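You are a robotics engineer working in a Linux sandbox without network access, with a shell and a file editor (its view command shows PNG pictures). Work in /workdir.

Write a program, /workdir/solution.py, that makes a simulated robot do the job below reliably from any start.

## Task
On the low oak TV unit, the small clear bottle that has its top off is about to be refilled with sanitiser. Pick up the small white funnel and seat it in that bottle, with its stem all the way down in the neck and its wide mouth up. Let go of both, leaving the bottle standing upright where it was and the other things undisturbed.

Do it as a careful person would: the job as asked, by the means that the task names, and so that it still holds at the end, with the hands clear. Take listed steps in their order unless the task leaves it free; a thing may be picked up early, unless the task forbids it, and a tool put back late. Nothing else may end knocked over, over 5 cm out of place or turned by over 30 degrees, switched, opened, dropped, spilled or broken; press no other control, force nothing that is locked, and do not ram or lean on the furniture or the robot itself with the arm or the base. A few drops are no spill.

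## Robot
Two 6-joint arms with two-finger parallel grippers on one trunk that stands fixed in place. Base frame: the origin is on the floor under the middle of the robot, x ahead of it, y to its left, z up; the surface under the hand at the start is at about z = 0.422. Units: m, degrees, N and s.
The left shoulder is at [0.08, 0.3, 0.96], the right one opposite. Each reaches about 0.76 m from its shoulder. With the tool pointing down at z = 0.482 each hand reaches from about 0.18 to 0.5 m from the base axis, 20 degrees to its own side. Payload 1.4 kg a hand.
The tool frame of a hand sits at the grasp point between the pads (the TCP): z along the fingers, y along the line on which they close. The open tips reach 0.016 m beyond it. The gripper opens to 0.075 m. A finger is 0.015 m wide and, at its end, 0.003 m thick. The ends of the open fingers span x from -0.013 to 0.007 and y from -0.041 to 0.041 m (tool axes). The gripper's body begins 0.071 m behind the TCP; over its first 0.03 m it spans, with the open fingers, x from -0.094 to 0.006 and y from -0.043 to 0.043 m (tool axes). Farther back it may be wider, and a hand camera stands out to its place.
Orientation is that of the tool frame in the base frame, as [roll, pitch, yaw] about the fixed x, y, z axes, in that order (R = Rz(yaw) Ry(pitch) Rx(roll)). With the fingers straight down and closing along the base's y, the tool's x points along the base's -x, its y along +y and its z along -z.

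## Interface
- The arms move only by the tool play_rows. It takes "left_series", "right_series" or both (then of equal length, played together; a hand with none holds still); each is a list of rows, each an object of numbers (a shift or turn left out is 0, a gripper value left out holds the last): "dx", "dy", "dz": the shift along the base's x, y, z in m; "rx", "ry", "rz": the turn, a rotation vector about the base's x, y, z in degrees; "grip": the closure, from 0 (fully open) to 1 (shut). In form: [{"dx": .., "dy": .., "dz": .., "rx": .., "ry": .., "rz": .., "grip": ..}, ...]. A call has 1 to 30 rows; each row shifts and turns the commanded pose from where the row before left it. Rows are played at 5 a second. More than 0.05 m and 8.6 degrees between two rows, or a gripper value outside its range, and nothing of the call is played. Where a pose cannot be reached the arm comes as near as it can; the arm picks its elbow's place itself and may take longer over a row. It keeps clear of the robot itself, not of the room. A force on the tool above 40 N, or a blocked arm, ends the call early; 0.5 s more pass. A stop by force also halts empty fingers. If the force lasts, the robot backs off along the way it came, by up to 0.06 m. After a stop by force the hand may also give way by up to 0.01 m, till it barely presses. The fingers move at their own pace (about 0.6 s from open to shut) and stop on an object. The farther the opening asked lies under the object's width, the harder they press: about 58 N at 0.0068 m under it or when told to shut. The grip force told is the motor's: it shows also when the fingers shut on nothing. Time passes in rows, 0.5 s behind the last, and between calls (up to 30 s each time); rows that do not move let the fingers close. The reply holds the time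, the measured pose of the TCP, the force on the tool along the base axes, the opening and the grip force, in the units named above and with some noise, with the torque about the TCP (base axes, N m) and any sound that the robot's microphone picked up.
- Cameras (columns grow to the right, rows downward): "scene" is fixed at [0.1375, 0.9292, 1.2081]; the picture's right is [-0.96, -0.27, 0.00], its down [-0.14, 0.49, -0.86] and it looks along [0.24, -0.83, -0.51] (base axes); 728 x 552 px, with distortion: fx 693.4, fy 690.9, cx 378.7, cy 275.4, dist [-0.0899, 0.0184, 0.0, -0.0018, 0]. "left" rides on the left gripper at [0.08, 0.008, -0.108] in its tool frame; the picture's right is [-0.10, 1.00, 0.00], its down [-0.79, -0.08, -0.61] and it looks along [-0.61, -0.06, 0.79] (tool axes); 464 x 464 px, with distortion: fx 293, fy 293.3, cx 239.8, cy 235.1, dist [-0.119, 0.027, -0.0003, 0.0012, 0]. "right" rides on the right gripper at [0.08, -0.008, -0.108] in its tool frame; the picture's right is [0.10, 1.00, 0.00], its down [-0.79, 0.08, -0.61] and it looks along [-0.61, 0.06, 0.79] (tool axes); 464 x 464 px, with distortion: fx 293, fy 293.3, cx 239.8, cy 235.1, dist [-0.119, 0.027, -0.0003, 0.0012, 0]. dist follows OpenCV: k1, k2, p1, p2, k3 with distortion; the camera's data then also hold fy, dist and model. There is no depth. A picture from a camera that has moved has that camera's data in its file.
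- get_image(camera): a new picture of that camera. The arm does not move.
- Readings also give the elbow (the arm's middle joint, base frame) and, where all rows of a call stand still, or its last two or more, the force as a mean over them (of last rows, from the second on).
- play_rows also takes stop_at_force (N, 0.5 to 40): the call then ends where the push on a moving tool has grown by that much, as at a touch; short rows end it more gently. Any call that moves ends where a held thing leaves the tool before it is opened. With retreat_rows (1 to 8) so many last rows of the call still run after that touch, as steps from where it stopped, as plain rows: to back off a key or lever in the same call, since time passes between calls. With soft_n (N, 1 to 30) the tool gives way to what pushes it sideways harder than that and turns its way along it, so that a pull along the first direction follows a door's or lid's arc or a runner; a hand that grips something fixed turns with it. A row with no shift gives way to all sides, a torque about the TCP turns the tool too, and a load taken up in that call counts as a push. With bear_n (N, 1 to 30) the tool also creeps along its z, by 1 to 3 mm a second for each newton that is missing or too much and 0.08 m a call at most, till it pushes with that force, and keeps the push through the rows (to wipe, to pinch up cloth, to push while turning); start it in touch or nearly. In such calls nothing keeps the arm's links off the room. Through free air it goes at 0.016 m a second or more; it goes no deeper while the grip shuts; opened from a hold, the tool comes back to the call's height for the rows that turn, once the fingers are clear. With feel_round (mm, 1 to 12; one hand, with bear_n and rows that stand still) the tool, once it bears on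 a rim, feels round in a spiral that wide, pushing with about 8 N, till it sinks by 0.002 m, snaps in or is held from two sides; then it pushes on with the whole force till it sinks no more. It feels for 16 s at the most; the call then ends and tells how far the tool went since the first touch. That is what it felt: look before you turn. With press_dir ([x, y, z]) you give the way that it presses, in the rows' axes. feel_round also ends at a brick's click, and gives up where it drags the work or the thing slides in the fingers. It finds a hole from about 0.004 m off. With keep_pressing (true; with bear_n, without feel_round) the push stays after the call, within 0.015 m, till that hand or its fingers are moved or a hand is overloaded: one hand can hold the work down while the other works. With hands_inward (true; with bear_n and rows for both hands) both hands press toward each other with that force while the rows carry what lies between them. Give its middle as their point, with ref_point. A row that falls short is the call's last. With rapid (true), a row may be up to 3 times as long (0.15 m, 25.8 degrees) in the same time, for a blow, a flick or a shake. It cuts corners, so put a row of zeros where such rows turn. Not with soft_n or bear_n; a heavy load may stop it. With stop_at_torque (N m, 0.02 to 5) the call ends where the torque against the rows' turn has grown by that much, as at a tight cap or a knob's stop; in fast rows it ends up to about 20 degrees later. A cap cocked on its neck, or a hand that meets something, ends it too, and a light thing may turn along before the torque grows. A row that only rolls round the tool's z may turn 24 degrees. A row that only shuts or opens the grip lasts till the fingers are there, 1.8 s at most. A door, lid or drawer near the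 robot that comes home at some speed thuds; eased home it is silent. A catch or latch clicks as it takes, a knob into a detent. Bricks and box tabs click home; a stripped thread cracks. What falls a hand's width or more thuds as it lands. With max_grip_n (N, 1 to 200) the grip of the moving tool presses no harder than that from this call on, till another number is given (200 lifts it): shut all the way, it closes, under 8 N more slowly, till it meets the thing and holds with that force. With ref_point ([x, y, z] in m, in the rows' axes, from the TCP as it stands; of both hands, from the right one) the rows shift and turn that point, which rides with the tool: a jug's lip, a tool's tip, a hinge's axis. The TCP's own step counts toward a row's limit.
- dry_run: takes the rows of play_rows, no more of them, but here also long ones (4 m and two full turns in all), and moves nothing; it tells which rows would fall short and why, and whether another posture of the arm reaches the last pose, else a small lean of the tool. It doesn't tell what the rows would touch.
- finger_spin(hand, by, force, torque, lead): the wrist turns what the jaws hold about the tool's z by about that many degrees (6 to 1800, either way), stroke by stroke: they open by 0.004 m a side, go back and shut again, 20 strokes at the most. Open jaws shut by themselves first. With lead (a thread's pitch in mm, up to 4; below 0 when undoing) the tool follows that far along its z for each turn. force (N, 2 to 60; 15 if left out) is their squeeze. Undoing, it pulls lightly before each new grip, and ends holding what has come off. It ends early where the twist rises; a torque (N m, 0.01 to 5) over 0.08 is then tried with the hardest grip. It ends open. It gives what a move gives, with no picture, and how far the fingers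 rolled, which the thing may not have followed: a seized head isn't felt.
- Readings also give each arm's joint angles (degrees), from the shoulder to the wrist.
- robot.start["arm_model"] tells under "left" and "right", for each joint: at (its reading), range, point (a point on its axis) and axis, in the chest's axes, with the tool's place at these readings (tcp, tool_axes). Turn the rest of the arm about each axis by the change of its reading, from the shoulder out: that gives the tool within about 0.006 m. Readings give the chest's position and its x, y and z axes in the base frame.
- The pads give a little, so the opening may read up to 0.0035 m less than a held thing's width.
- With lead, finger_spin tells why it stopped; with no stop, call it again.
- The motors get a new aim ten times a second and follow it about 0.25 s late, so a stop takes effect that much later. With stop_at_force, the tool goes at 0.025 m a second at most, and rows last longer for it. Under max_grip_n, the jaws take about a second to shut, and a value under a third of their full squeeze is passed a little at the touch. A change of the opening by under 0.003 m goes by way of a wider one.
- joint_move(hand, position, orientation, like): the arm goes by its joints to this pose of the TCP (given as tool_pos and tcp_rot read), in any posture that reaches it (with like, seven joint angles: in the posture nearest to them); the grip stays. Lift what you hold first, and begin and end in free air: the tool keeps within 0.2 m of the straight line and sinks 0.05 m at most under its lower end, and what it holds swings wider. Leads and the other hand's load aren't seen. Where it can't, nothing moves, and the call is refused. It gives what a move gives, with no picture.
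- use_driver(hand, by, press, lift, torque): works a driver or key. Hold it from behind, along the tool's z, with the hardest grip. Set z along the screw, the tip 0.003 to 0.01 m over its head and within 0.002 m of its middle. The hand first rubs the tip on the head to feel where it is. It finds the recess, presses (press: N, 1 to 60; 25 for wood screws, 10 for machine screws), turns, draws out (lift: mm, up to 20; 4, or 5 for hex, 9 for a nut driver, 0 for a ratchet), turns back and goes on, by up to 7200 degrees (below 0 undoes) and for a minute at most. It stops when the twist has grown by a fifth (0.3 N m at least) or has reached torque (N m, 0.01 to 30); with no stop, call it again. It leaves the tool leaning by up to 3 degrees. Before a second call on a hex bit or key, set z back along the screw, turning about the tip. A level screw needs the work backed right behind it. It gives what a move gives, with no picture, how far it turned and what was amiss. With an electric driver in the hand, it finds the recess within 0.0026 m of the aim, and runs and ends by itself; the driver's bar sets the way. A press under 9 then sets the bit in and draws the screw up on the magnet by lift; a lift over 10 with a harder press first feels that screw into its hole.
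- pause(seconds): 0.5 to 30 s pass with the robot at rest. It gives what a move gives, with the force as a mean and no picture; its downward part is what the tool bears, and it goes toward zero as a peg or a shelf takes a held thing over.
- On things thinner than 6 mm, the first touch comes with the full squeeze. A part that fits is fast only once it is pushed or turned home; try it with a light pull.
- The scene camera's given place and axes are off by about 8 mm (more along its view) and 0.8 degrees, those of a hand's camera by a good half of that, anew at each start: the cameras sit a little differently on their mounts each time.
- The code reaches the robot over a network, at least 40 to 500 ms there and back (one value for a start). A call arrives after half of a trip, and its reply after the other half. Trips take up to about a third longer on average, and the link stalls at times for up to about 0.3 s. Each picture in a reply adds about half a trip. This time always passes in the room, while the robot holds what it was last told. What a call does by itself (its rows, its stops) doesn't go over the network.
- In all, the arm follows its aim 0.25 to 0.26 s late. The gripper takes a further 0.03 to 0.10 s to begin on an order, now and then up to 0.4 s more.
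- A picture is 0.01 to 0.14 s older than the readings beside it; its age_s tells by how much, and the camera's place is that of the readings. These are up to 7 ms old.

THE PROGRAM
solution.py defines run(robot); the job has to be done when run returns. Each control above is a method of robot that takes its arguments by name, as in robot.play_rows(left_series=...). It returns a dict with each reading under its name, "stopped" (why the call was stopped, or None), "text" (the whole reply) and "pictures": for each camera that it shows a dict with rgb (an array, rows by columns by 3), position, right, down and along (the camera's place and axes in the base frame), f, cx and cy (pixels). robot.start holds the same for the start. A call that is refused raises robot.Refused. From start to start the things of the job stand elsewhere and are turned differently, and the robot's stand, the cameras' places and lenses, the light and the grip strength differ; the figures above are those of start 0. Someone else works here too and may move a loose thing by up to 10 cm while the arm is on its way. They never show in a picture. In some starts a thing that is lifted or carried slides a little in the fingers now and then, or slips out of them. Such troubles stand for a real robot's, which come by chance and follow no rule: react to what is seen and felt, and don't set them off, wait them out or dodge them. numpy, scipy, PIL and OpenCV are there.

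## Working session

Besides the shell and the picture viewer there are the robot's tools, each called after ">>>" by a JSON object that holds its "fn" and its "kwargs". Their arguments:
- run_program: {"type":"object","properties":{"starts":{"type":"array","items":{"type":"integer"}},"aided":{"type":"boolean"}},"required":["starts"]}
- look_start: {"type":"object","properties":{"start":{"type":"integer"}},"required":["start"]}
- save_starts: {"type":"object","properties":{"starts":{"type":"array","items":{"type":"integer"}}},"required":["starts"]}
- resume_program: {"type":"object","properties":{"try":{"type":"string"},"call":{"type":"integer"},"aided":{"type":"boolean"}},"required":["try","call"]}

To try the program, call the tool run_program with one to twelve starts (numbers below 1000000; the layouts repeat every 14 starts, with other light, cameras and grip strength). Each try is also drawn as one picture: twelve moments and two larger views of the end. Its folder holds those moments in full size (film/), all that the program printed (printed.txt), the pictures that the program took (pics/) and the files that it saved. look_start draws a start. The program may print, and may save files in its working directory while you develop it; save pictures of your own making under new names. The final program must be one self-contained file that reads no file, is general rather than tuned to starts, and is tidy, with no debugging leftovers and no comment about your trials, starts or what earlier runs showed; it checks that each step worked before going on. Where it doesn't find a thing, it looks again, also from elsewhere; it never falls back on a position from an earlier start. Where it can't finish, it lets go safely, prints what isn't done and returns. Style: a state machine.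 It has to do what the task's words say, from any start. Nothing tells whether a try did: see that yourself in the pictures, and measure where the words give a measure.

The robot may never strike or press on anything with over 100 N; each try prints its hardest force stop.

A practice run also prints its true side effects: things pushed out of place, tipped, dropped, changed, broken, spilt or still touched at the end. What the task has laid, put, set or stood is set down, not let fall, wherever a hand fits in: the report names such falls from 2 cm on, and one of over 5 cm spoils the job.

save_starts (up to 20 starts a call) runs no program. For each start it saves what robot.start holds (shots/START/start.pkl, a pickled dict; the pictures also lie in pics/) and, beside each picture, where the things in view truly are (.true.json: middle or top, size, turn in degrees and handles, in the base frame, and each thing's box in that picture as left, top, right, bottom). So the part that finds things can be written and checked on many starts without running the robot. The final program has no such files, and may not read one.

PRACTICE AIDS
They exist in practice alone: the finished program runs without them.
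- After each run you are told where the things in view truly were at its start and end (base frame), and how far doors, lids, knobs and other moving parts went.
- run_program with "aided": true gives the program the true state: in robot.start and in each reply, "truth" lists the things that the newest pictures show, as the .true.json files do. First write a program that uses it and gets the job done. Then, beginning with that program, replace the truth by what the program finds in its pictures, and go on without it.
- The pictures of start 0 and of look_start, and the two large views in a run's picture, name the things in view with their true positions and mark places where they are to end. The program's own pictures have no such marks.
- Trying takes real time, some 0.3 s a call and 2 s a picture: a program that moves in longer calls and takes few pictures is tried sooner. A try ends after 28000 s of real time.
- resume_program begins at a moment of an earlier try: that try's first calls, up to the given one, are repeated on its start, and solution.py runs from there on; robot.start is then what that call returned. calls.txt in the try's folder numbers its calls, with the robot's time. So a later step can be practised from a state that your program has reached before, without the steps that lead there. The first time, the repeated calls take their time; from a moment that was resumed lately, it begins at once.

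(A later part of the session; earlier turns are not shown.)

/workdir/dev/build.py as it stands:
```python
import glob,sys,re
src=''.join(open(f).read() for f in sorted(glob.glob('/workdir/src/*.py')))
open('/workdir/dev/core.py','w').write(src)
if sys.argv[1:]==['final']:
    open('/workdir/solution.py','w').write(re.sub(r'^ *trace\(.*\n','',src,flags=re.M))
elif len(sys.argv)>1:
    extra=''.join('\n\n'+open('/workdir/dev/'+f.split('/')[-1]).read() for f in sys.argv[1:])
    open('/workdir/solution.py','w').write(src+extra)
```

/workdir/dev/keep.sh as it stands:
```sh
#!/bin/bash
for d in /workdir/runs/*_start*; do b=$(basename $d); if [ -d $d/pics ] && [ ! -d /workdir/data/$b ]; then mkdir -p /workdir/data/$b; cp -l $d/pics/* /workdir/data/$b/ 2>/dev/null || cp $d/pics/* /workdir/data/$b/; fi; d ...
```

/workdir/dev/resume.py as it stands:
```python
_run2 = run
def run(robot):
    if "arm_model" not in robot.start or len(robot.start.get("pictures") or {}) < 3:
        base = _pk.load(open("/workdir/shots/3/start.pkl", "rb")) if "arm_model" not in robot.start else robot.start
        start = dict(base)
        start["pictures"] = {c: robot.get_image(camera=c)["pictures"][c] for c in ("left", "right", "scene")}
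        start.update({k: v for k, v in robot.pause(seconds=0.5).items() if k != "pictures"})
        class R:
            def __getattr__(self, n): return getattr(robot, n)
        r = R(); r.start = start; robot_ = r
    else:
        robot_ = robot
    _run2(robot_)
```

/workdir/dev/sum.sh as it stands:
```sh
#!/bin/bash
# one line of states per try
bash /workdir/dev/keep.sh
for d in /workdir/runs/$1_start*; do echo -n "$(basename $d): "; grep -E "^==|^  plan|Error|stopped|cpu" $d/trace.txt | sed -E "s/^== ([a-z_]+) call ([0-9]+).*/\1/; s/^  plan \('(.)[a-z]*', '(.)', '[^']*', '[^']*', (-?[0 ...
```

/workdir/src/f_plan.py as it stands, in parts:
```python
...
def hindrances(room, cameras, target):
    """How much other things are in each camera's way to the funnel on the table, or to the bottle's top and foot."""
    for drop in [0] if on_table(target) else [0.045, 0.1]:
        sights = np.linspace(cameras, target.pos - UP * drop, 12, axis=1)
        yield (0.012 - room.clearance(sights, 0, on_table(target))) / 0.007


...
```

View /tmp/m.png

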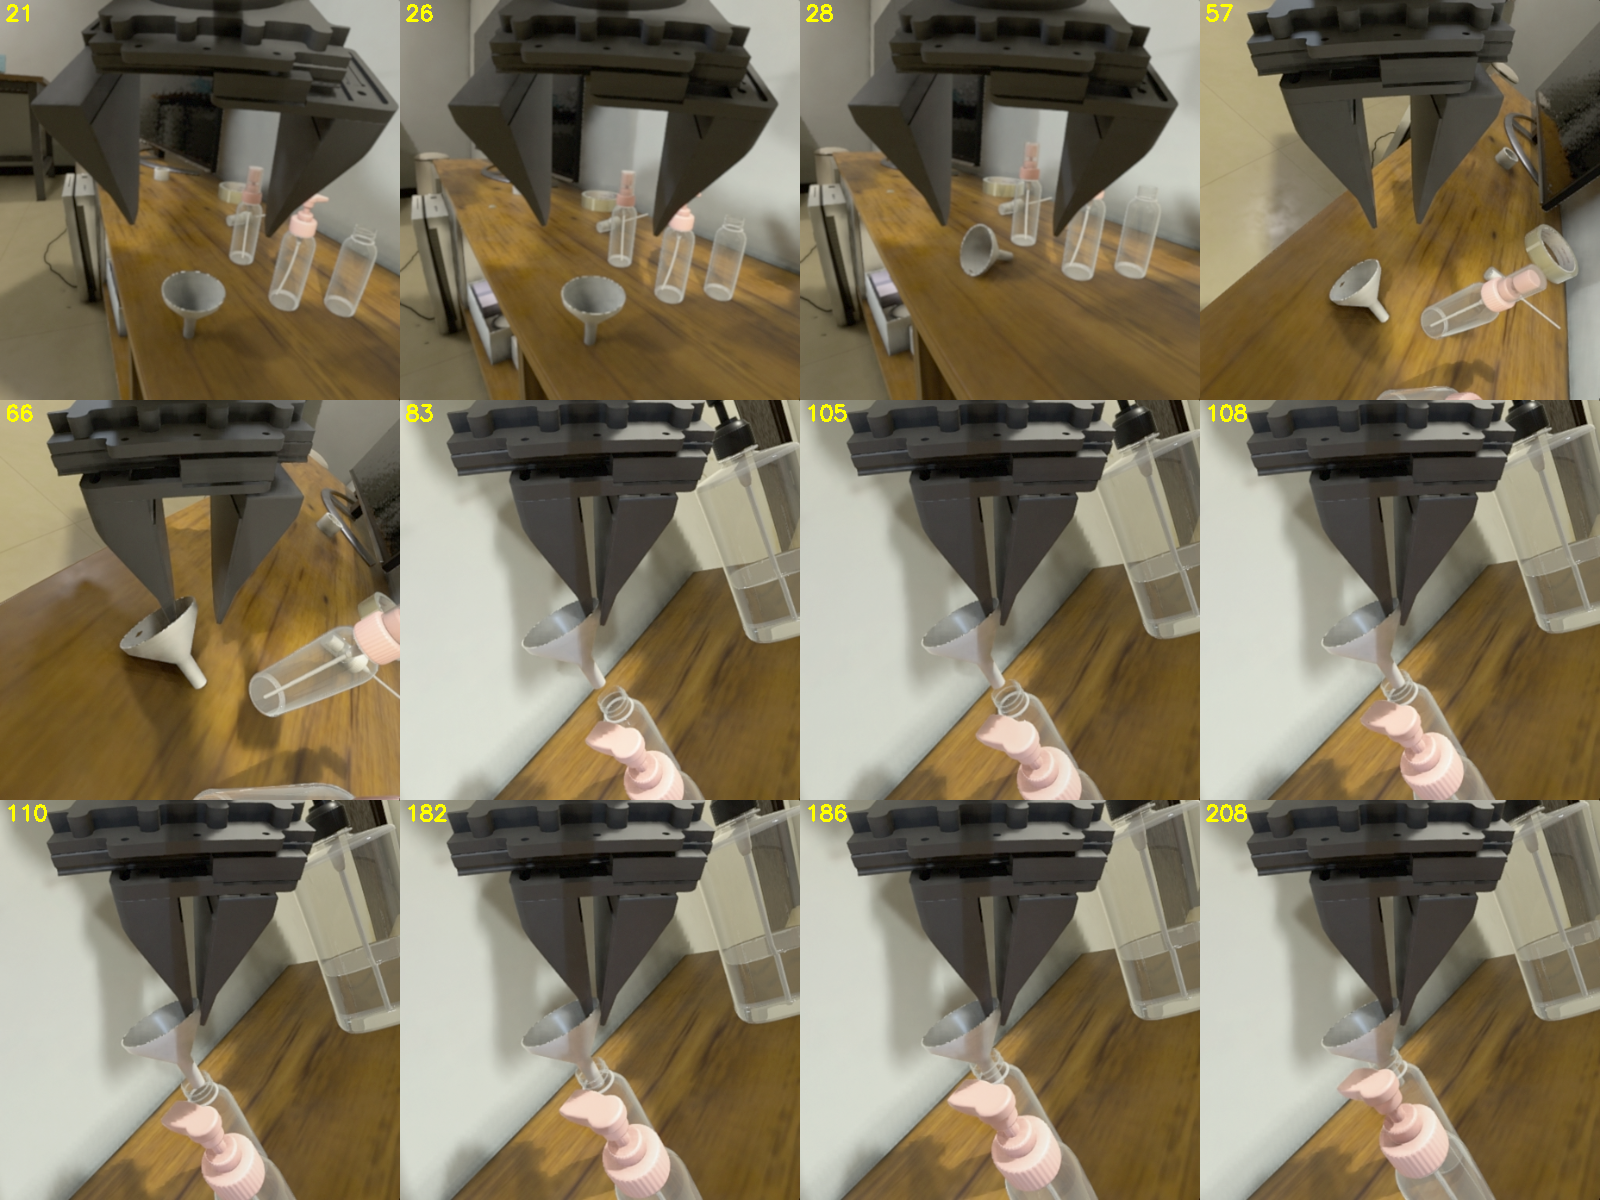

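```bash
cd /workdir/dev; sed -i 's|on_table(target))) / 0.007|on_table(target))) / 0.006|' ../src/f_plan.py; python3 build.py hook.py resume.py; sed -n 18,30p ../runs/046_start131/calls.txt | tr '\n' ';'; sed -n 97,103p ../runs/048_start134/calls.txt | tr '\n' ';'
```

```text
18 66.9 s play_rows;19 68.3 s play_rows;20 68.5 s get_image;21 71.2 s play_rows;22 71.4 s get_image;23 73.1 s play_rows;24 75.0 s play_rows;25 77.8 s play_rows;26 79.6 s play_rows;27 84.8 s play_rows;28 85.0 s get_image;29 86.8 s play_rows;30 87.1 s get_image;97 227.1 s play_rows;98 230.5 s play_rows;99 232.1 s play_rows;100 237.7 s play_rows;101 237.7 s get_image;102 239.2 s play_rows;103 239.3 s get_image;
```

>>> {"fn": "resume_program", "kwargs": {"try": "046_start131", "call": 26, "aided": true}}

```text
start 131: the program ran to its end; ended at 257 s after 84 calls; force stops 0; side effects: none; picture: runs/049_start131/film.png
truly, at the start (base frame, m): small funnel middle [0.444, 0.035, 0.445], turned 91.0 degrees; small white-topped spray bottle middle [0.541, -0.094, 0.467], turned 49.0 degrees; large black pump head middle [0.373, -0.193, 0.654], slid to -0.0 (shut 0.0, open 0.014); large black pump top middle [0.37, -0.199, 0.531], turned 165.0 degrees; large black-topped pump bottle middle [0.37, -0.199, 0.52], turned 165.0 degrees; small pink pump middle [0.529, -0.04, 0.533], slid to -0.0 (shut 0.0, open 0.006); pink spray button middle [0.587, 0.022, 0.533], slid to -0.0 (shut 0.0, open 0.005); clear spray cover middle [0.587, 0.022, 0.529], turned -35.0 degrees; pink pump top middle [0.525, -0.037, 0.474], turned -41.0 degrees; pink spray top middle [0.587, 0.022, 0.475], turned -35.0 degrees; small pink-topped lotion bottle middle [0.525, -0.037, 0.467],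 turned -41.0 degrees; small pink-topped spray bottle middle [0.587, 0.022, 0.467], turned -35.0 degrees
truly, at the end (base frame, m): small funnel middle [0.541, -0.094, 0.515], turned -19.0 degrees; small white-topped spray bottle middle [0.541, -0.094, 0.467], turned 49.0 degrees; large black pump head middle [0.373, -0.193, 0.654], slid to -0.0 (shut 0.0, open 0.014); large black pump top middle [0.37, -0.199, 0.531], turned 165.0 degrees; large black-topped pump bottle middle [0.37, -0.199, 0.52], turned 165.0 degrees; small pink pump middle [0.529, -0.04, 0.533], slid to -0.0 (shut 0.0, open 0.006)
truly, parts that move: large black pump head slides from 0 (shut) to 14 (open) mm: -0 at the start, -0 to -0 on the way, -0 at the end; small pink pump slides from 0 (shut) to 6 (open) mm: -0 at the start, -0 to -0 on the way, -0 at the end; pink spray button slides from 0 (shut) to 5 (open) mm: -0 at the start, -0 to -0 on the way, -0 at the end; white spray button slides from 0 (shut) to 5 (open) mm: -0 at the start, -0 to -0 on the way, -0 at the end
Done: the funnel is seated in the bottle.
```

>>> {"fn": "resume_program", "kwargs": {"try": "048_start134", "call": 99, "aided": true}}

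```text
start 134: the program ran to its end; ended at 439 s after 102 calls; force stops 0; side effects: none; picture: runs/050_start134/film.png
truly, at the start (base frame, m): small funnel middle [0.423, -0.023, 0.445], turned -144.0 degrees; small white-topped spray bottle middle [0.557, -0.091, 0.467], turned -59.0 degrees; large black pump head middle [0.373, -0.193, 0.654], slid to -0.0 (shut 0.0, open 0.014); large black pump top middle [0.37, -0.199, 0.531], turned 165.0 degrees; large black-topped pump bottle middle [0.37, -0.199, 0.52], turned 165.0 degrees; small pink pump middle [0.529, -0.04, 0.533], slid to -0.0 (shut 0.0, open 0.006); pink pump top middle [0.525, -0.037, 0.474], turned -41.0 degrees; pink spray button middle [0.587, 0.022, 0.533], slid to -0.0 (shut 0.0, open 0.005); clear spray cover middle [0.587, 0.022, 0.529], turned -35.0 degrees; pink spray top middle [0.587, 0.022, 0.475], turned -35.0 degrees; small pink-topped lotion bottle middle [0.525, -0.037, 0.467], turned -41.0 degrees; small pink-topped spray bottle middle [0.587, 0.022, 0.467], turned -35.0 degrees
truly, at the end (base frame, m): small funnel middle [0.557, -0.091, 0.515], turned -70.0 degrees; small white-topped spray bottle middle [0.557, -0.091, 0.467], turned -59.0 degrees; large black pump head middle [0.373, -0.193, 0.654], slid to -0.0 (shut 0.0, open 0.014); large black pump top middle [0.37, -0.199, 0.531], turned 165.0 degrees; large black-topped pump bottle middle [0.37, -0.199, 0.52], turned 165.0 degrees; small pink pump middle [0.529, -0.04, 0.533], slid to -0.0 (shut 0.0, open 0.006)
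truly, parts that move: large black pump head slides from 0 (shut) to 14 (open) mm: -0 at the start, -0 to -0 on the way, -0 at the end; small pink pump slides from 0 (shut) to 6 (open) mm: -0 at the start, -0 to -0 on the way, -0 at the end; pink spray button slides from 0 (shut) to 5 (open) mm: -0 at the start, -0 to -0 on the way, -0 at the end; white spray button slides from 0 (shut) to 5 (open) mm: -0 at the start, -0 to -0 on the way, -0 at the end
Done: the funnel is seated in the bottle.
```

```bash
cd /workdir; bash dev/sum.sh 049; bash dev/sum.sh 050; for r in 049_start131 050_start134; do grep -E "track B" runs/$r/trace.txt | awk '{printf "%s:%s ",$1,$4}'; echo; done
```

```text
049_start131: survey choose (lB38>538) approach reach (lB48>538) grip carry align enter withdraw align enter insert check finish cpu 51 t=244
050_start134: survey choose (lB38>538) approach survey choose (lB28>538) approach reach (lB28>538) grip carry align enter withdraw enter insert check finish cpu 73 t=433
#35:0.96 #37:0.91 #39:0.91 #41:0.93 #43:0.91 #45:0.95 #47:0.92 #49:0.90 #51:0.95 #53:0.91 #55:0.94 #57:0.93 #59:0.96 #61:0.95 #63:0.93 #65:0.93 #67:0.96 #69:0.94 #71:0.85 #74:0.83 #79:0.99 
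#48:0.88 #51:0.93 #53:0.94 #55:0.92 #57:0.92 #59:0.94 #61:0.91 #63:0.92 #65:0.94 #67:0.93 #69:0.93 #71:0.92 #73:0.90 #75:0.91 #77:0.93 #79:0.92 #81:0.93 #83:0.94 #85:0.94 #87:0.93 #89:0.94 #92:0.94 #97:0.85 
```

```bash
cd /workdir; for r in 049_start131 050_start134; do sed -n '/== align/,$p' runs/$r/trace.txt | grep -E "^==|neck|enter miss|range|track F" | sed -E 's/  #([0-9]+) track F ([0-9.]+) .*(TF.*) TB\[(.*)/#\1 \3 B[\4/; s/^== ([a-z]+).*/== \1/' | tr '\n' ' ' | sed 's/#/\n#/g; s/  */ /g' | cut -c1-170; echo; done
```

```text
== align 
#37 TF[541, -92, 565] t1 B[541, -94] t0 neck depth -28.7 miss [0.3 2.3 28.7] tilt 0.4 
#39 TF[540, -93, 549] t2 B[541, -94] t0 neck depth -12.2 miss [-2.8 3.5 12.2] tilt 1.5 == enter enter miss [11.0 0.3] height 12.2 
#41 TF[545, -99, 542] t1 B[541, -94] t0 neck depth -5.8 miss [2.3 -3.3 5.8] tilt 0.3 enter miss [0.3 -0.6] height 5.8 
#43 TF[545, -99, 542] t1 B[541, -94] t0 neck depth -5.4 miss [2.3 -3.3 5.4] tilt 0.2 enter miss [0.1 -0.6] height 5.4 
#45 TF[544, -97, 538] t5 B[541, -94] t0 neck depth -1.4 miss [4.7 -1.0 1.4] tilt 5.4 enter miss [-2.1 2.7] height 1.4 == withdraw 
#47 TF[541, -92, 544] t5 B[541, -94] t0 neck depth -7.0 miss [1.4 3.9 7.0] tilt 5.2 == align 
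#49 TF[537, -95, 564] t2 B[541, -94] t0 neck depth -27.8 miss [-4.3 0.0 27.8] tilt 0.1 
#51 TF[539, -93, 549] t2 B[541, -94] t0 neck depth -12.7 miss [-2.7 1.6 12.7] tilt 0.5 == enter enter miss [10.1 -0.8] height 12.7 
#53 TF[545, -98, 544] t2 B[541, -94] t0 neck depth -7.2 miss [2.9 -3.4 7.2] tilt 0.2 enter miss [0.8 -0.3] height 7.2 
#55 TF[545, -98, 544] t1 B[541, -94] t0 neck depth -7.0 miss [3.7 -2.9 7.0] tilt 0.2 enter miss [0.5 0.6] height 7.0 
#57 TF[546, -97, 543] t1 B[541, -94] t0 neck depth -6.7 miss [4.0 -2.4 6.7] tilt 0.2 enter miss [0.4 1.1] height 6.7 
#59 TF[545, -96, 541] t2 B[541, -94] t0 neck depth -4.3 miss [2.9 -1.3 4.3] tilt 0.4 enter miss [0.4 1.1] height 4.3 
#61 TF[544, -97, 541] t2 B[541, -94] t0 neck depth -4.0 miss [2.3 -2.2 4.0] tilt 0.1 enter miss [-0.0 0.1] height 4.0 
#63 TF[545, -98, 542] t1 B[541, -94] t0 neck depth -5.1 miss [3.5 -3.2 5.1] tilt 0.4 enter miss [-0.7 0.2] height 5.1 
#65 TF[544, -97, 540] t1 B[541, -94] t0 neck depth -3.0 miss [2.0 -1.7 3.0] tilt 0.4 enter miss [-0.1 0.2] height 3.0 
#67 TF[541, -94, 535] t2 B[541, -94] t0 neck depth 1.3 miss [-0.7 0.7 -0.0] tilt 0.9 enter miss [0.3 0.0] height -1.3 
#69 TF[538, -92, 530] t3 B[540, -93] t2 neck depth 6.0 miss [-2.3 2.3 -0.1] tilt 3.1 == insert 
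#71 TF[541, -94, 523] t2 B[541, -94] t0 neck depth 14.1 miss [-0.9 1.1 -0.0] tilt 1.3 
#74 TF[541, -94, 516] t2 B[541, -94] t0 neck depth 21.1 miss [-0.6 0.0 -0.0] tilt 0.3 == check 
#79 TF[541, -94, 515] t1 B[541, -94] t0 == finish 

== align 
#51 TF[558, -86, 566] t1 B[557, -91] t0 neck depth -29.4 miss [0.9 5.6 29.4] tilt 0.3 
#53 TF[556, -88, 550] t2 B[557, -91] t0 neck depth -13.7 miss [-0.8 3.2 13.7] tilt 0.3 == enter enter miss [10.2 1.9] height 13.7 
#55 TF[562, -93, 545] t1 B[557, -91] t0 neck depth -8.7 miss [5.6 -1.9 8.7] tilt 1.4 enter miss [0.7 2.2] height 8.7 
#57 TF[562, -95, 543] t1 B[557, -91] t0 neck depth -7.2 miss [5.8 -3.3 7.2] tilt 1.9 enter miss [-1.1 1.4] height 7.2 
#59 TF[555, -90, 534] t1 B[556, -91] t0 neck depth 2.3 miss [-2.1 1.0 -0.0] tilt 0.8 enter miss [0.7 -0.7] height -2.3 
#61 TF[558, -94, 540] t0 B[557, -91] t0 neck depth -3.7 miss [1.4 -2.5 3.7] tilt 1.1 enter miss [0.2 -0.9] height 3.7 
#63 TF[558, -94, 540] t0 B[557, -91] t0 neck depth -4.2 miss [1.7 -2.5 4.2] tilt 1.2 enter miss [0.3 -0.8] height 4.2 
#65 TF[557, -93, 537] t1 B[557, -91] t0 neck depth -1.4 miss [0.7 -1.4 1.4] tilt 1.1 enter miss [-0.1 -0.6] height 1.4 
#67 TF[557, -93, 537] t1 B[557, -91] t0 neck depth -0.9 miss [1.4 -1.6 0.9] tilt 1.6 enter miss [-1.0 -0.2] height 0.9 
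#69 TF[558, -94, 537] t1 B[557, -92] t1 neck depth -0.3 miss [1.3 -2.1 0.2] tilt 2.7 enter miss [-1.5 -0.7] height 0.3 
#71 TF[558, -94, 536] t1 B[557, -92] t1 neck depth -0.5 miss [1.3 -1.8 0.4] tilt 2.7 enter miss [-1.3 -0.5] height 0.5 range error 0.6 == withdraw 
#73 TF[553, -89, 542] t1 B[557, -91] t0 neck depth -5.1 miss [-4.4 1.5 5.1] tilt 0.5 == enter enter miss [6.7 -1.8] height 5.1 
#75 TF[562, -95, 545] t1 B[557, -91] t0 neck depth -8.9 miss [5.3 -4.2 8.9] tilt 1.5 enter miss [-0.3 0.3] height 8.9 
#77 TF[559, -93, 542] t1 B[557, -91] t0 neck depth -5.3 miss [2.1 -1.6 5.3] tilt 0.8 enter miss [1.1 0.2] height 5.3 
#79 TF[559, -93, 542] t1 B[557, -91] t0 neck depth -5.5 miss [2.5 -1.8 5.4] tilt 0.8 enter miss [0.9 0.3] height 5.5 
#81 TF[559, -93, 539] t1 B[557, -91] t0 neck depth -2.4 miss [2.2 -1.8 2.4] tilt 1.1 enter miss [-0.8 0.1] height 2.4 
#83 TF[555, -91, 535] t1 B[557, -91] t0 neck depth 1.4 miss [-1.4 0.1 0.0] tilt 0.5 enter miss [0.3 -0.8] height -1.4 
#85 TF[556, -91, 536] t1 B[557, -91] t0 neck depth 1.0 miss [-0.6 -0.3 0.0] tilt 0.6 enter miss [-0.2 -0.7] height -1.0 
#87 TF[554, -89, 532] t1 B[556, -91] t1 neck depth 5.4 miss [-1.7 0.1 -0.0] tilt 1.1 == insert 
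#89 TF[558, -92, 525] t1 B[557, -91] t0 neck depth 12.4 miss [1.4 -1.1 -0.0] tilt 1.7 
#92 TF[557, -91, 516] t1 B[557, -91] t0 neck depth 22.4 miss [0.5 -2.8 -0.0] tilt 2.4 == check 
#97 TF[557, -91, 515] t4 B[557, -91] t0 == finish 
```

```bash
cd /workdir; python3 dev/build.py hook.py; python3 dev/lint.py 2>/dev/null | tail -2
```

```text
unused ['_', '__getattr__', '__init__']
undefined set()
```

>>> {"fn": "run_program", "kwargs": {"starts": [2002,2003,2004,2005,2006,2007,2008,2009,2010,2011,2012,2013], "aided": true}}

```text
start 2002: the program ran to its end; ended at 310 s after 131 calls; force stops 0; side effects: none; picture: runs/051_start2002/film.png
truly, at the start (base frame, m): small funnel middle [0.536, 0.137, 0.445], turned -7.0 degrees; small white-topped spray bottle middle [0.486, -0.017, 0.467], turned -60.0 degrees; large black pump head middle [0.409, -0.158, 0.654], slid to -0.0 (shut 0.0, open 0.014); large black pump top middle [0.405, -0.163, 0.531], turned 165.0 degrees; large black-topped pump bottle middle [0.405, -0.163, 0.52], turned 165.0 degrees; small pink pump middle [0.565, -0.005, 0.533], slid to -0.0 (shut 0.0, open 0.006); pink pump top middle [0.561, -0.001, 0.474], turned -41.0 degrees; small pink-topped lotion bottle middle [0.561, -0.001, 0.467], turned -41.0 degrees; pink spray button middle [0.623, 0.057, 0.533], slid to -0.0 (shut 0.0, open 0.005); clear spray cover middle [0.623, 0.057, 0.529], turned -35.0 degrees; pink spray top middle [0.623, 0.057, 0.475], turned -35.0 degrees; small pink-topped spray bottle middle [0.623, 0.057, 0.467], turned -35.0 degrees
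truly, at the end (base frame, m): small funnel middle [0.486, -0.017, 0.515], turned -20.0 degrees; small white-topped spray bottle middle [0.486, -0.017, 0.467], turned -60.0 degrees; large black pump head middle [0.409, -0.158, 0.654], slid to -0.0 (shut 0.0, open 0.014); large black pump top middle [0.405, -0.163, 0.531], turned 165.0 degrees; large black-topped pump bottle middle [0.405, -0.163, 0.52], turned 165.0 degrees
truly, parts that move: large black pump head slides from 0 (shut) to 14 (open) mm: -0 at the start, -0 to -0 on the way, -0 at the end; small pink pump slides from 0 (shut) to 6 (open) mm: -0 at the start, -0 to -0 on the way, -0 at the end; pink spray button slides from 0 (shut) to 5 (open) mm: -0 at the start, -0 to -0 on the way, -0 at the end; white spray button slides from 0 (shut) to 5 (open) mm: -0 at the start, -0 to -0 on the way, -0 at the end
Done: the funnel is seated in the bottle.

start 2003: the program ran to its end; ended at 130 s after 75 calls; force stops 0; side effects: none; picture: runs/051_start2003/film.png
truly, at the start (base frame, m): small funnel middle [0.474, 0.052, 0.445], turned 33.0 degrees; small white-topped spray bottle middle [0.354, -0.067, 0.467], turned 18.0 degrees; large black pump head middle [0.409, -0.158, 0.654], slid to -0.0 (shut 0.0, open 0.014); large black pump top middle [0.405, -0.163, 0.531], turned 165.0 degrees; large black-topped pump bottle middle [0.405, -0.163, 0.52], turned 165.0 degrees; small pink pump middle [0.565, -0.005, 0.533], slid to -0.0 (shut 0.0, open 0.006); pink spray button middle [0.623, 0.057, 0.533], slid to -0.0 (shut 0.0, open 0.005); clear spray cover middle [0.623, 0.057, 0.529], turned -35.0 degrees; pink pump top middle [0.561, -0.001, 0.474], turned -41.0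 degrees; pink spray top middle [0.623, 0.057, 0.475], turned -35.0 degrees; small pink-topped lotion bottle middle [0.561, -0.001, 0.467], turned -41.0 degrees; small pink-topped spray bottle middle [0.623, 0.057, 0.467], turned -35.0 degrees
truly, at the end (base frame, m): small funnel middle [0.354, -0.067, 0.515], turned 7.0 degrees; small white-topped spray bottle middle [0.354, -0.067, 0.467], turned 18.0 degrees; large black pump head middle [0.409, -0.158, 0.654], slid to -0.0 (shut 0.0, open 0.014); large black pump top middle [0.405, -0.163, 0.531], turned 165.0 degrees; large black-topped pump bottle middle [0.405, -0.163, 0.52], turned 165.0 degrees
truly, parts that move: large black pump head slides from 0 (shut) to 14 (open) mm: -0 at the start, -0 to -0 on the way, -0 at the end; small pink pump slides from 0 (shut) to 6 (open) mm: -0 at the start, -0 to -0 on the way, -0 at the end; pink spray button slides from 0 (shut) to 5 (open) mm: -0 at the start, -0 to -0 on the way, -0 at the end; white spray button slides from 0 (shut) to 5 (open) mm: -0 at the start, -0 to -0 on the way, -0 at the end
Done: the funnel is seated in the bottle.

start 2004: the program ran to its end; ended at 271 s after 110 calls; force stops 0; side effects: none; picture: runs/051_start2004/film.png
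truly, at the start (base frame, m): small funnel middle [0.53, 0.112, 0.445], turned 147.0 degrees; small white-topped spray bottle middle [0.621, -0.085, 0.467], turned 98.0 degrees; large black pump head middle [0.409, -0.158, 0.654], slid to -0.0 (shut 0.0, open 0.014); large black pump top middle [0.405, -0.163, 0.531], turned 165.0 degrees; large black-topped pump bottle middle [0.405, -0.163, 0.52], turned 165.0 degrees; small pink pump middle [0.565, -0.005, 0.533], slid to -0.0 (shut 0.0, open 0.006); pink spray button middle [0.623, 0.057, 0.533], slid to -0.0 (shut 0.0, open 0.005); clear spray cover middle [0.623, 0.057, 0.529], turned -35.0 degrees; pink pump top middle [0.561, -0.001, 0.474], turned -41.0 degrees; pink spray top middle [0.623, 0.057, 0.475], turned -35.0 degrees; small pink-topped lotion bottle middle [0.561, -0.001, 0.467], turned -41.0 degrees; small pink-topped spray bottle middle [0.623, 0.057, 0.467], turned -35.0 degrees
truly, at the end (base frame, m): small funnel middle [0.621, -0.085, 0.515], turned 156.0 degrees; small white-topped spray bottle middle [0.621, -0.085, 0.467], turned 98.0 degrees; large black pump head middle [0.409, -0.158, 0.654], slid to -0.0 (shut 0.0, open 0.014); large black pump top middle [0.405, -0.163, 0.531], turned 165.0 degrees; large black-topped pump bottle middle [0.405, -0.163, 0.52], turned 165.0 degrees
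truly, parts that move: large black pump head slides from 0 (shut) to 14 (open) mm: -0 at the start, -0 to -0 on the way, -0 at the end; small pink pump slides from 0 (shut) to 6 (open) mm: -0 at the start, -0 to -0 on the way, -0 at the end; pink spray button slides from 0 (shut) to 5 (open) mm: -0 at the start, -0 to -0 on the way, -0 at the end; white spray button slides from 0 (shut) to 5 (open) mm: -0 at the start, -0 to -0 on the way, -0 at the end
Done: the funnel is seated in the bottle.

start 2005: the program ran to its end; ended at 150 s after 76 calls; force stops 0; side effects: none; picture: runs/051_start2005/film.png
truly, at the start (base frame, m): small funnel middle [0.511, -0.025, 0.445], turned -47.0 degrees; small white-topped spray bottle middle [0.435, 0.063, 0.467], turned -90.0 degrees; large black pump head middle [0.409, -0.158, 0.654], slid to -0.0 (shut 0.0, open 0.014); large black pump top middle [0.405, -0.163, 0.531], turned 165.0 degrees; large black-topped pump bottle middle [0.405, -0.163, 0.52], turned 165.0 degrees; small pink pump middle [0.565, -0.005, 0.533], slid to -0.0 (shut 0.0, open 0.006); pink pump top middle [0.561, -0.001, 0.474], turned -41.0 degrees; small pink-topped lotion bottle middle [0.561, -0.001, 0.467], turned -41.0 degrees; pink spray button middle [0.623, 0.057, 0.533], slid to -0.0 (shut 0.0, open 0.005); clear spray cover middle [0.623, 0.057, 0.529], turned -35.0 degrees; pink spray top middle [0.623, 0.057, 0.475], turned -35.0 degrees; small pink-topped spray bottle middle [0.623, 0.057, 0.467], turned -35.0 degrees
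truly, at the end (base frame, m): small funnel middle [0.435, 0.063, 0.515], turned 8.0 degrees; small white-topped spray bottle middle [0.435, 0.063, 0.467], turned -90.0 degrees; large black pump head middle [0.409, -0.158, 0.654], slid to -0.0 (shut 0.0, open 0.014); large black pump top middle [0.405, -0.163, 0.531], turned 165.0 degrees; large black-topped pump bottle middle [0.405, -0.163, 0.52], turned 165.0 degrees
truly, parts that move: large black pump head slides from 0 (shut) to 14 (open) mm: -0 at the start, -0 to -0 on the way, -0 at the end; small pink pump slides from 0 (shut) to 6 (open) mm: -0 at the start, -0 to -0 on the way, -0 at the end; pink spray button slides from 0 (shut) to 5 (open) mm: -0 at the start, -0 to -0 on the way, -0 at the end; white spray button slides from 0 (shut) to 5 (open) mm: -0 at the start, -0 to -0 on the way, -0 at the end
Done: the funnel is seated in the bottle.

start 2006: the program ran to its end; ended at 123 s after 61 calls; force stops 0; side effects: none; picture: runs/051_start2006/film.png
truly, at the start (base frame, m): small funnel middle [0.589, 0.19, 0.445], turned -132.0 degrees; small white-topped spray bottle middle [0.453, -0.035, 0.467], turned -133.0 degrees; large black pump head middle [0.409, -0.158, 0.654], slid to -0.0 (shut 0.0, open 0.014); large black pump top middle [0.405, -0.163, 0.531], turned 165.0 degrees; large black-topped pump bottle middle [0.405, -0.163, 0.52], turned 165.0 degrees; small pink pump middle [0.565, -0.005, 0.533], slid to -0.0 (shut 0.0, open 0.006); pink pump top middle [0.561, -0.001, 0.474], turned -41.0 degrees; pink spray button middle [0.623, 0.057, 0.533], slid to -0.0 (shut 0.0, open 0.005); clear spray cover middle [0.623, 0.057, 0.529], turned -35.0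 degrees; small pink-topped lotion bottle middle [0.561, -0.001, 0.467], turned -41.0 degrees; pink spray top middle [0.623, 0.057, 0.475], turned -35.0 degrees; small pink-topped spray bottle middle [0.623, 0.057, 0.467], turned -35.0 degrees
truly, at the end (base frame, m): small funnel middle [0.452, -0.035, 0.515], turned -172.0 degrees; small white-topped spray bottle middle [0.453, -0.035, 0.467], turned -133.0 degrees; large black pump head middle [0.409, -0.158, 0.654], slid to -0.0 (shut 0.0, open 0.014); large black pump top middle [0.405, -0.163, 0.531], turned 165.0 degrees; large black-topped pump bottle middle [0.405, -0.163, 0.52], turned 165.0 degrees
truly, parts that move: large black pump head slides from 0 (shut) to 14 (open) mm: -0 at the start, -0 to -0 on the way, -0 at the end; small pink pump slides from 0 (shut) to 6 (open) mm: -0 at the start, -0 to -0 on the way, -0 at the end; pink spray button slides from 0 (shut) to 5 (open) mm: -0 at the start, -0 to -0 on the way, -0 at the end; white spray button slides from 0 (shut) to 5 (open) mm: -0 at the start, -0 to -0 on the way, -0 at the end
Done: the funnel is seated in the bottle.

start 2007: the program ran to its end; ended at 579 s after 208 calls; force stops 0; side effects: none; picture: runs/051_start2007/film.png
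truly, at the start (base frame, m): small funnel middle [0.444, 0.035, 0.445], turned 91.0 degrees; small white-topped spray bottle middle [0.541, -0.094, 0.467], turned 49.0 degrees; large black pump head middle [0.373, -0.193, 0.654], slid to -0.0 (shut 0.0, open 0.014); large black pump top middle [0.37, -0.199, 0.531], turned 165.0 degrees; large black-topped pump bottle middle [0.37, -0.199, 0.52], turned 165.0 degrees; small pink pump middle [0.529, -0.04, 0.533], slid to -0.0 (shut 0.0, open 0.006); pink spray button middle [0.587, 0.022, 0.533], slid to -0.0 (shut 0.0, open 0.005); clear spray cover middle [0.587, 0.022, 0.529], turned -35.0 degrees; pink pump top middle [0.525, -0.037, 0.474], turned -41.0 degrees; pink spray top middle [0.587, 0.022, 0.475], turned -35.0 degrees; small pink-topped lotion bottle middle [0.525, -0.037, 0.467], turned -41.0 degrees; small pink-topped spray bottle middle [0.587, 0.022, 0.467], turned -35.0 degrees
truly, at the end (base frame, m): small funnel middle [0.541, -0.094, 0.515], turned -78.0 degrees; small white-topped spray bottle middle [0.541, -0.094, 0.467], turned 49.0 degrees; large black pump head middle [0.373, -0.193, 0.654], slid to -0.0 (shut 0.0, open 0.014); large black pump top middle [0.37, -0.199, 0.531], turned 165.0 degrees; large black-topped pump bottle middle [0.37, -0.199, 0.52], turned 165.0 degrees; small pink pump middle [0.529, -0.04, 0.533], slid to -0.0 (shut 0.0, open 0.006)
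truly, parts that move: large black pump head slides from 0 (shut) to 14 (open) mm: -0 at the start, -0 to -0 on the way, -0 at the end; small pink pump slides from 0 (shut) to 6 (open) mm: -0 at the start, -0 to -0 on the way, -0 at the end; pink spray button slides from 0 (shut) to 5 (open) mm: -0 at the start, -0 to -0 on the way, -0 at the end; white spray button slides from 0 (shut) to 5 (open) mm: -0 at the start, -0 to -0 on the way, -0 at the end
Done: the funnel is seated in the bottle.

start 2008: the program ran to its end; ended at 149 s after 74 calls; force stops 0; side effects: none; picture: runs/051_start2008/film.png
truly, at the start (base frame, m): small funnel middle [0.473, 0.064, 0.445], turned 59.0 degrees; small white-topped spray bottle middle [0.414, -0.107, 0.467], turned -81.0 degrees; large black pump head middle [0.373, -0.193, 0.654], slid to -0.0 (shut 0.0, open 0.014); large black pump top middle [0.37, -0.199, 0.531], turned 165.0 degrees; large black-topped pump bottle middle [0.37, -0.199, 0.52], turned 165.0 degrees; small pink pump middle [0.529, -0.04, 0.533], slid to -0.0 (shut 0.0, open 0.006); pink spray button middle [0.587, 0.022, 0.533], slid to -0.0 (shut 0.0, open 0.005); clear spray cover middle [0.587, 0.022, 0.529], turned -35.0 degrees; pink pump top middle [0.525, -0.037, 0.474], turned -41.0 degrees; pink spray top middle [0.587, 0.022, 0.475], turned -35.0 degrees; small pink-topped lotion bottle middle [0.525, -0.037, 0.467], turned -41.0 degrees; small pink-topped spray bottle middle [0.587, 0.022, 0.467], turned -35.0 degrees; white spray button middle [0.69, 0.056, 0.432], slid to -0.0 (shut 0.0, open 0.005)
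truly, at the end (base frame, m): small funnel middle [0.414, -0.107, 0.515], turned 2.0 degrees; small white-topped spray bottle middle [0.414, -0.107, 0.467], turned -81.0 degrees; large black pump head middle [0.373, -0.193, 0.654], slid to -0.0 (shut 0.0, open 0.014); large black pump top middle [0.37, -0.199, 0.531], turned 165.0 degrees; large black-topped pump bottle middle [0.37, -0.199, 0.52], turned 165.0 degrees; small pink pump middle [0.529, -0.04, 0.533], slid to -0.0 (shut 0.0, open 0.006)
truly, parts that move: large black pump head slides from 0 (shut) to 14 (open) mm: -0 at the start, -0 to -0 on the way, -0 at the end; small pink pump slides from 0 (shut) to 6 (open) mm: -0 at the start, -0 to -0 on the way, -0 at the end; pink spray button slides from 0 (shut) to 5 (open) mm: -0 at the start, -0 to -0 on the way, -0 at the end; white spray button slides from 0 (shut) to 5 (open) mm: -0 at the start, -0 to -0 on the way, -0 at the end
Done: the funnel is seated in the bottle.

start 2009: the program ran to its end; ended at 149 s after 62 calls; force stops 0; side effects: none; picture: runs/051_start2009/film.png
truly, at the start (base frame, m): small funnel middle [0.602, 0.188, 0.445], turned -130.0 degrees; small white-topped spray bottle middle [0.499, 0.015, 0.467], turned -10.0 degrees; large black pump head middle [0.409, -0.158, 0.654], slid to -0.0 (shut 0.0, open 0.014); large black pump top middle [0.405, -0.163, 0.531], turned 165.0 degrees; large black-topped pump bottle middle [0.405, -0.163, 0.52], turned 165.0 degrees; small pink pump middle [0.565, -0.005, 0.533], slid to -0.0 (shut 0.0, open 0.006); pink pump top middle [0.561, -0.001, 0.474], turned -41.0 degrees; pink spray button middle [0.623, 0.057, 0.533], slid to -0.0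 (shut 0.0, open 0.005); clear spray cover middle [0.623, 0.057, 0.529], turned -35.0 degrees; small pink-topped lotion bottle middle [0.561, -0.001, 0.467], turned -41.0 degrees; pink spray top middle [0.623, 0.057, 0.475], turned -35.0 degrees; small pink-topped spray bottle middle [0.623, 0.057, 0.467], turned -35.0 degrees
truly, at the end (base frame, m): small funnel middle [0.498, 0.015, 0.515], turned -136.0 degrees; small white-topped spray bottle middle [0.498, 0.015, 0.467], turned -10.0 degrees; large black pump head middle [0.409, -0.158, 0.654], slid to -0.0 (shut 0.0, open 0.014); large black pump top middle [0.405, -0.163, 0.531], turned 165.0 degrees; large black-topped pump bottle middle [0.405, -0.163, 0.52], turned 165.0 degrees
truly, parts that move: large black pump head slides from 0 (shut) to 14 (open) mm: -0 at the start, -0 to -0 on the way, -0 at the end; small pink pump slides from 0 (shut) to 6 (open) mm: -0 at the start, -0 to -0 on the way, -0 at the end; pink spray button slides from 0 (shut) to 5 (open) mm: -0 at the start, -0 to -0 on the way, -0 at the end; white spray button slides from 0 (shut) to 5 (open) mm: -0 at the start, -0 to -0 on the way, -0 at the end
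Done: the funnel is seated in the bottle.

start 2010: the program ran to its end; ended at 639 s after 301 calls; force stops 0; side effects: none; picture: runs/051_start2010/film.png
truly, at the start (base frame, m): small funnel middle [0.423, -0.023, 0.445], turned -144.0 degrees; small white-topped spray bottle middle [0.556, -0.091, 0.467], turned -59.0 degrees; large black pump head middle [0.373, -0.193, 0.654], slid to -0.0 (shut 0.0, open 0.014); large black pump top middle [0.37, -0.199, 0.531], turned 165.0 degrees; large black-topped pump bottle middle [0.37, -0.199, 0.52], turned 165.0 degrees; small pink pump middle [0.529, -0.04, 0.533], slid to -0.0 (shut 0.0, open 0.006); pink spray button middle [0.587, 0.022, 0.533], slid to -0.0 (shut 0.0, open 0.005); clear spray cover middle [0.587, 0.022, 0.529], turned -35.0 degrees; pink pump top middle [0.525, -0.037, 0.474], turned -41.0 degrees; pink spray top middle [0.587, 0.022, 0.475], turned -35.0 degrees; small pink-topped lotion bottle middle [0.525, -0.037, 0.467], turned -41.0 degrees; small pink-topped spray bottle middle [0.587, 0.022, 0.467], turned -35.0 degrees
truly, at the end (base frame, m): small funnel middle [0.561, -0.088, 0.515], turned -128.0 degrees; small white-topped spray bottle middle [0.561, -0.088, 0.467], turned -59.0 degrees; large black pump head middle [0.373, -0.193, 0.654], slid to -0.0 (shut 0.0, open 0.014); large black pump top middle [0.37, -0.199, 0.531], turned 165.0 degrees; large black-topped pump bottle middle [0.37, -0.199, 0.52], turned 165.0 degrees; small pink pump middle [0.529, -0.04, 0.533], slid to -0.0 (shut 0.0, open 0.006)
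truly, parts that move: large black pump head slides from 0 (shut) to 14 (open) mm: -0 at the start, -0 to -0 on the way, -0 at the end; small pink pump slides from 0 (shut) to 6 (open) mm: -0 at the start, -0 to -0 on the way, -0 at the end; pink spray button slides from 0 (shut) to 5 (open) mm: -0 at the start, -0 to -0 on the way, -0 at the end; white spray button slides from 0 (shut) to 5 (open) mm: -0 at the start, -0 to -0 on the way, -0 at the end
Done: the funnel is seated in the bottle.

start 2011: the program ran to its end; ended at 122 s after 56 calls; force stops 0; side effects: none; picture: runs/051_start2011/film.png
truly, at the start (base frame, m): small funnel middle [0.56, 0.16, 0.445], turned -67.0 degrees; small white-topped spray bottle middle [0.477, 0.087, 0.467], turned 123.0 degrees; large black pump head middle [0.444, -0.123, 0.654], slid to -0.0 (shut 0.0, open 0.014); large black pump top middle [0.441, -0.128, 0.531], turned 165.0 degrees; large black-topped pump bottle middle [0.441, -0.128, 0.52], turned 165.0 degrees; small pink pump middle [0.6, 0.031, 0.533], slid to -0.0 (shut 0.0, open 0.006); pink pump top middle [0.596, 0.034, 0.474], turned -41.0 degrees; small pink-topped lotion bottle middle [0.596, 0.034, 0.467], turned -41.0 degrees; pink spray button middle [0.658, 0.092, 0.533], slid to -0.0 (shut 0.0, open 0.005); clear spray cover middle [0.658, 0.092, 0.529], turned -35.0 degrees; pink spray top middle [0.658, 0.092, 0.475], turned -35.0 degrees; small pink-topped spray bottle middle [0.658, 0.092, 0.467], turned -35.0 degrees
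truly, at the end (base frame, m): small funnel middle [0.477, 0.087, 0.515], turned -43.0 degrees; small white-topped spray bottle middle [0.477, 0.087, 0.467], turned 123.0 degrees; large black pump head middle [0.444, -0.123, 0.654], slid to -0.0 (shut 0.0, open 0.014); large black pump top middle [0.441, -0.128, 0.531], turned 165.0 degrees; large black-topped pump bottle middle [0.441, -0.128, 0.52], turned 165.0 degrees
truly, parts that move: large black pump head slides from 0 (shut) to 14 (open) mm: -0 at the start, -0 to -0 on the way, -0 at the end; small pink pump slides from 0 (shut) to 6 (open) mm: -0 at the start, -0 to -0 on the way, -0 at the end; pink spray button slides from 0 (shut) to 5 (open) mm: -0 at the start, -0 to -0 on the way, -0 at the end; white spray button slides from 0 (shut) to 5 (open) mm: -0 at the start, -0 to -0 on the way, -0 at the end
Done: the funnel is seated in the bottle.

start 2012: the program ran to its end; ended at 761 s after 243 calls; force stops 0; side effects: none; picture: runs/051_start2012/film.png
truly, at the start (base frame, m): small funnel middle [0.545, 0.07, 0.445], turned 173.0 degrees; small white-topped spray bottle middle [0.452, -0.163, 0.467], turned 140.0 degrees; large black pump head middle [0.409, -0.229, 0.654], slid to -0.0 (shut 0.0, open 0.014); large black pump top middle [0.405, -0.234, 0.531], turned 165.0 degrees; large black-topped pump bottle middle [0.405, -0.234, 0.52], turned 165.0 degrees; small pink pump middle [0.565, -0.075, 0.533], slid to -0.0 (shut 0.0, open 0.006); pink pump top middle [0.561, -0.072, 0.474], turned -41.0 degrees; pink spray button middle [0.623, -0.014, 0.533], slid to -0.0 (shut 0.0, open 0.005); clear spray cover middle [0.623, -0.014, 0.529], turned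 -35.0 degrees; small pink-topped lotion bottle middle [0.561, -0.072, 0.467], turned -41.0 degrees; pink spray top middle [0.623, -0.014, 0.475], turned -35.0 degrees; small pink-topped spray bottle middle [0.623, -0.014, 0.467], turned -35.0 degrees
truly, at the end (base frame, m): small funnel middle [0.452, -0.164, 0.515], turned 19.0 degrees; small white-topped spray bottle middle [0.452, -0.164, 0.467], turned 140.0 degrees; large black pump head middle [0.409, -0.229, 0.654], slid to -0.0 (shut 0.0, open 0.014); large black pump top middle [0.405, -0.234, 0.531], turned 165.0 degrees; large black-topped pump bottle middle [0.405, -0.234, 0.52], turned 165.0 degrees; small pink pump middle [0.565, -0.075, 0.533], slid to -0.0 (shut 0.0, open 0.006)
truly, parts that move: large black pump head slides from 0 (shut) to 14 (open) mm: -0 at the start, -0 to -0 on the way, -0 at the end; small pink pump slides from 0 (shut) to 6 (open) mm: -0 at the start, -0 to -0 on the way, -0 at the end; pink spray button slides from 0 (shut) to 5 (open) mm: -0 at the start, -0 to -0 on the way, -0 at the end; white spray button slides from 0 (shut) to 5 (open) mm: -0 at the start, -0 to -0 on the way, -0 at the end
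Done: the funnel is seated in the bottle.

start 2013: the program ran to its end; ended at 135 s after 62 calls; force stops 0; side effects: none; picture: runs/051_start2013/film.png
truly, at the start (base frame, m): small funnel middle [0.426, 0.028, 0.445], turned -70.0 degrees; small white-topped spray bottle middle [0.626, -0.129, 0.467], turned -176.0 degrees; large black pump head middle [0.409, -0.158, 0.654], slid to -0.0 (shut 0.0, open 0.014); large black pump top middle [0.405, -0.163, 0.531], turned 165.0 degrees; large black-topped pump bottle middle [0.405, -0.163, 0.52], turned 165.0 degrees; small pink pump middle [0.565, -0.005, 0.533], slid to -0.0 (shut 0.0, open 0.006); pink pump top middle [0.561, -0.001, 0.474], turned -41.0 degrees; pink spray button middle [0.623, 0.057, 0.533], slid to -0.0 (shut 0.0, open 0.005); clear spray cover middle [0.623, 0.057, 0.529], turned -35.0 degrees; pink spray top middle [0.623, 0.057, 0.475], turned -35.0 degrees; small pink-topped lotion bottle middle [0.561, -0.001, 0.467], turned -41.0 degrees; small pink-topped spray bottle middle [0.623, 0.057, 0.467], turned -35.0 degrees
truly, at the end (base frame, m): small funnel middle [0.626, -0.129, 0.515], turned -118.0 degrees; small white-topped spray bottle middle [0.626, -0.129, 0.467], turned -176.0 degrees; large black pump head middle [0.409, -0.158, 0.654], slid to -0.0 (shut 0.0, open 0.014); large black pump top middle [0.405, -0.163, 0.531], turned 165.0 degrees; large black-topped pump bottle middle [0.405, -0.163, 0.52], turned 165.0 degrees
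truly, parts that move: large black pump head slides from 0 (shut) to 14 (open) mm: -0 at the start, -0 to -0 on the way, -0 at the end; small pink pump slides from 0 (shut) to 6 (open) mm: -0 at the start, -0 to -0 on the way, -0 at the end; pink spray button slides from 0 (shut) to 5 (open) mm: -0 at the start, -0 to -0 on the way, -0 at the end; white spray button slides from 0 (shut) to 5 (open) mm: -0 at the start, -0 to -0 on the way, -0 at the end
Done: the funnel is seated in the bottle.
```

```bash
cd /workdir; bash dev/sum.sh 051
```

```text
051_start2002: survey choose (lA34>538) approach reach (lA34>538) recover survey choose (lA84>444) approach reach (lA84>444) grip carry set_down survey choose (lB48>538) approach reach (lB38>538) grip carry align enter insert check finish cpu 133 t=305
051_start2003: survey choose (lA42>538) approach reach (lA42>538) grip carry align enter insert check finish cpu 49 t=124
051_start2004: survey choose (lA38>469) approach reach (lA38>469) grip carry set_down survey choose (rA42>538) approach reach (rA42>538) grip carry align enter insert check finish cpu 110 t=264
051_start2005: survey choose (rA46>538) approach reach (rA42>538) grip carry align enter withdraw enter insert check finish cpu 55 t=144
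051_start2006: survey choose (lA42>538) approach reach (lA38>538) grip carry align enter insert check finish cpu 49 t=118
051_start2007: survey choose (rA38>538) approach survey choose (rA114>444) approach reach (rA114>444) grip carry set_down survey choose (lB48>538) approach reach (lB48>538) grip choose (lB35>469) carry set_down survey choose (rB-2>538) approach reach (rB-2>538) grip carry choose (rB-2>469) carry set_down survey choose (rA42>538) approach reach (rA42>538) grip carry align enter insert check finish cpu 230 t=574
051_start2008: survey choose (lA46>538) approach reach (lA46>538) grip carry align enter withdraw enter insert check finish cpu 51 t=143
051_start2009: survey choose (lB28>538) approach reach (lA46>538) grip carry align enter insert check finish cpu 51 t=143
051_start2010: survey choose (rA38>538) approach reach (rA38>538) recover survey choose (rA72>444) approach reach (rA72>444) grip carry set_down survey choose (rB-12>538) approach reach (rB-12>538) grip carry align enter insert withdraw align enter withdraw align enter withdraw enter withdraw enter withdraw rethink recover choose (rB-17>469) carry set_down survey choose (rB8>538) approach reach (rB8>538) grip carry align enter insert check finish cpu 248 t=634
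051_start2011: survey choose (lA42>538) approach reach (lA42>538) grip carry align enter insert check finish cpu 48 t=110
051_start2012: survey choose (lB38>538) approach reach (lB38>538) recover survey choose (lT17>444) approach reach (lT17>444) grip rethink recover survey choose (none) survey choose (lT17>444) approach reach (none) choose (none) survey choose (lT17>444) approach reach (lT17>444) grip tug rethink recover survey choose (lB38>538) approach reach (lB38>538) grip carry align enter withdraw enter insert check finish cpu 430 t=755
051_start2013: survey choose (rA46>538) approach reach (rA46>538) grip carry align enter insert check finish cpu 45 t=128
```

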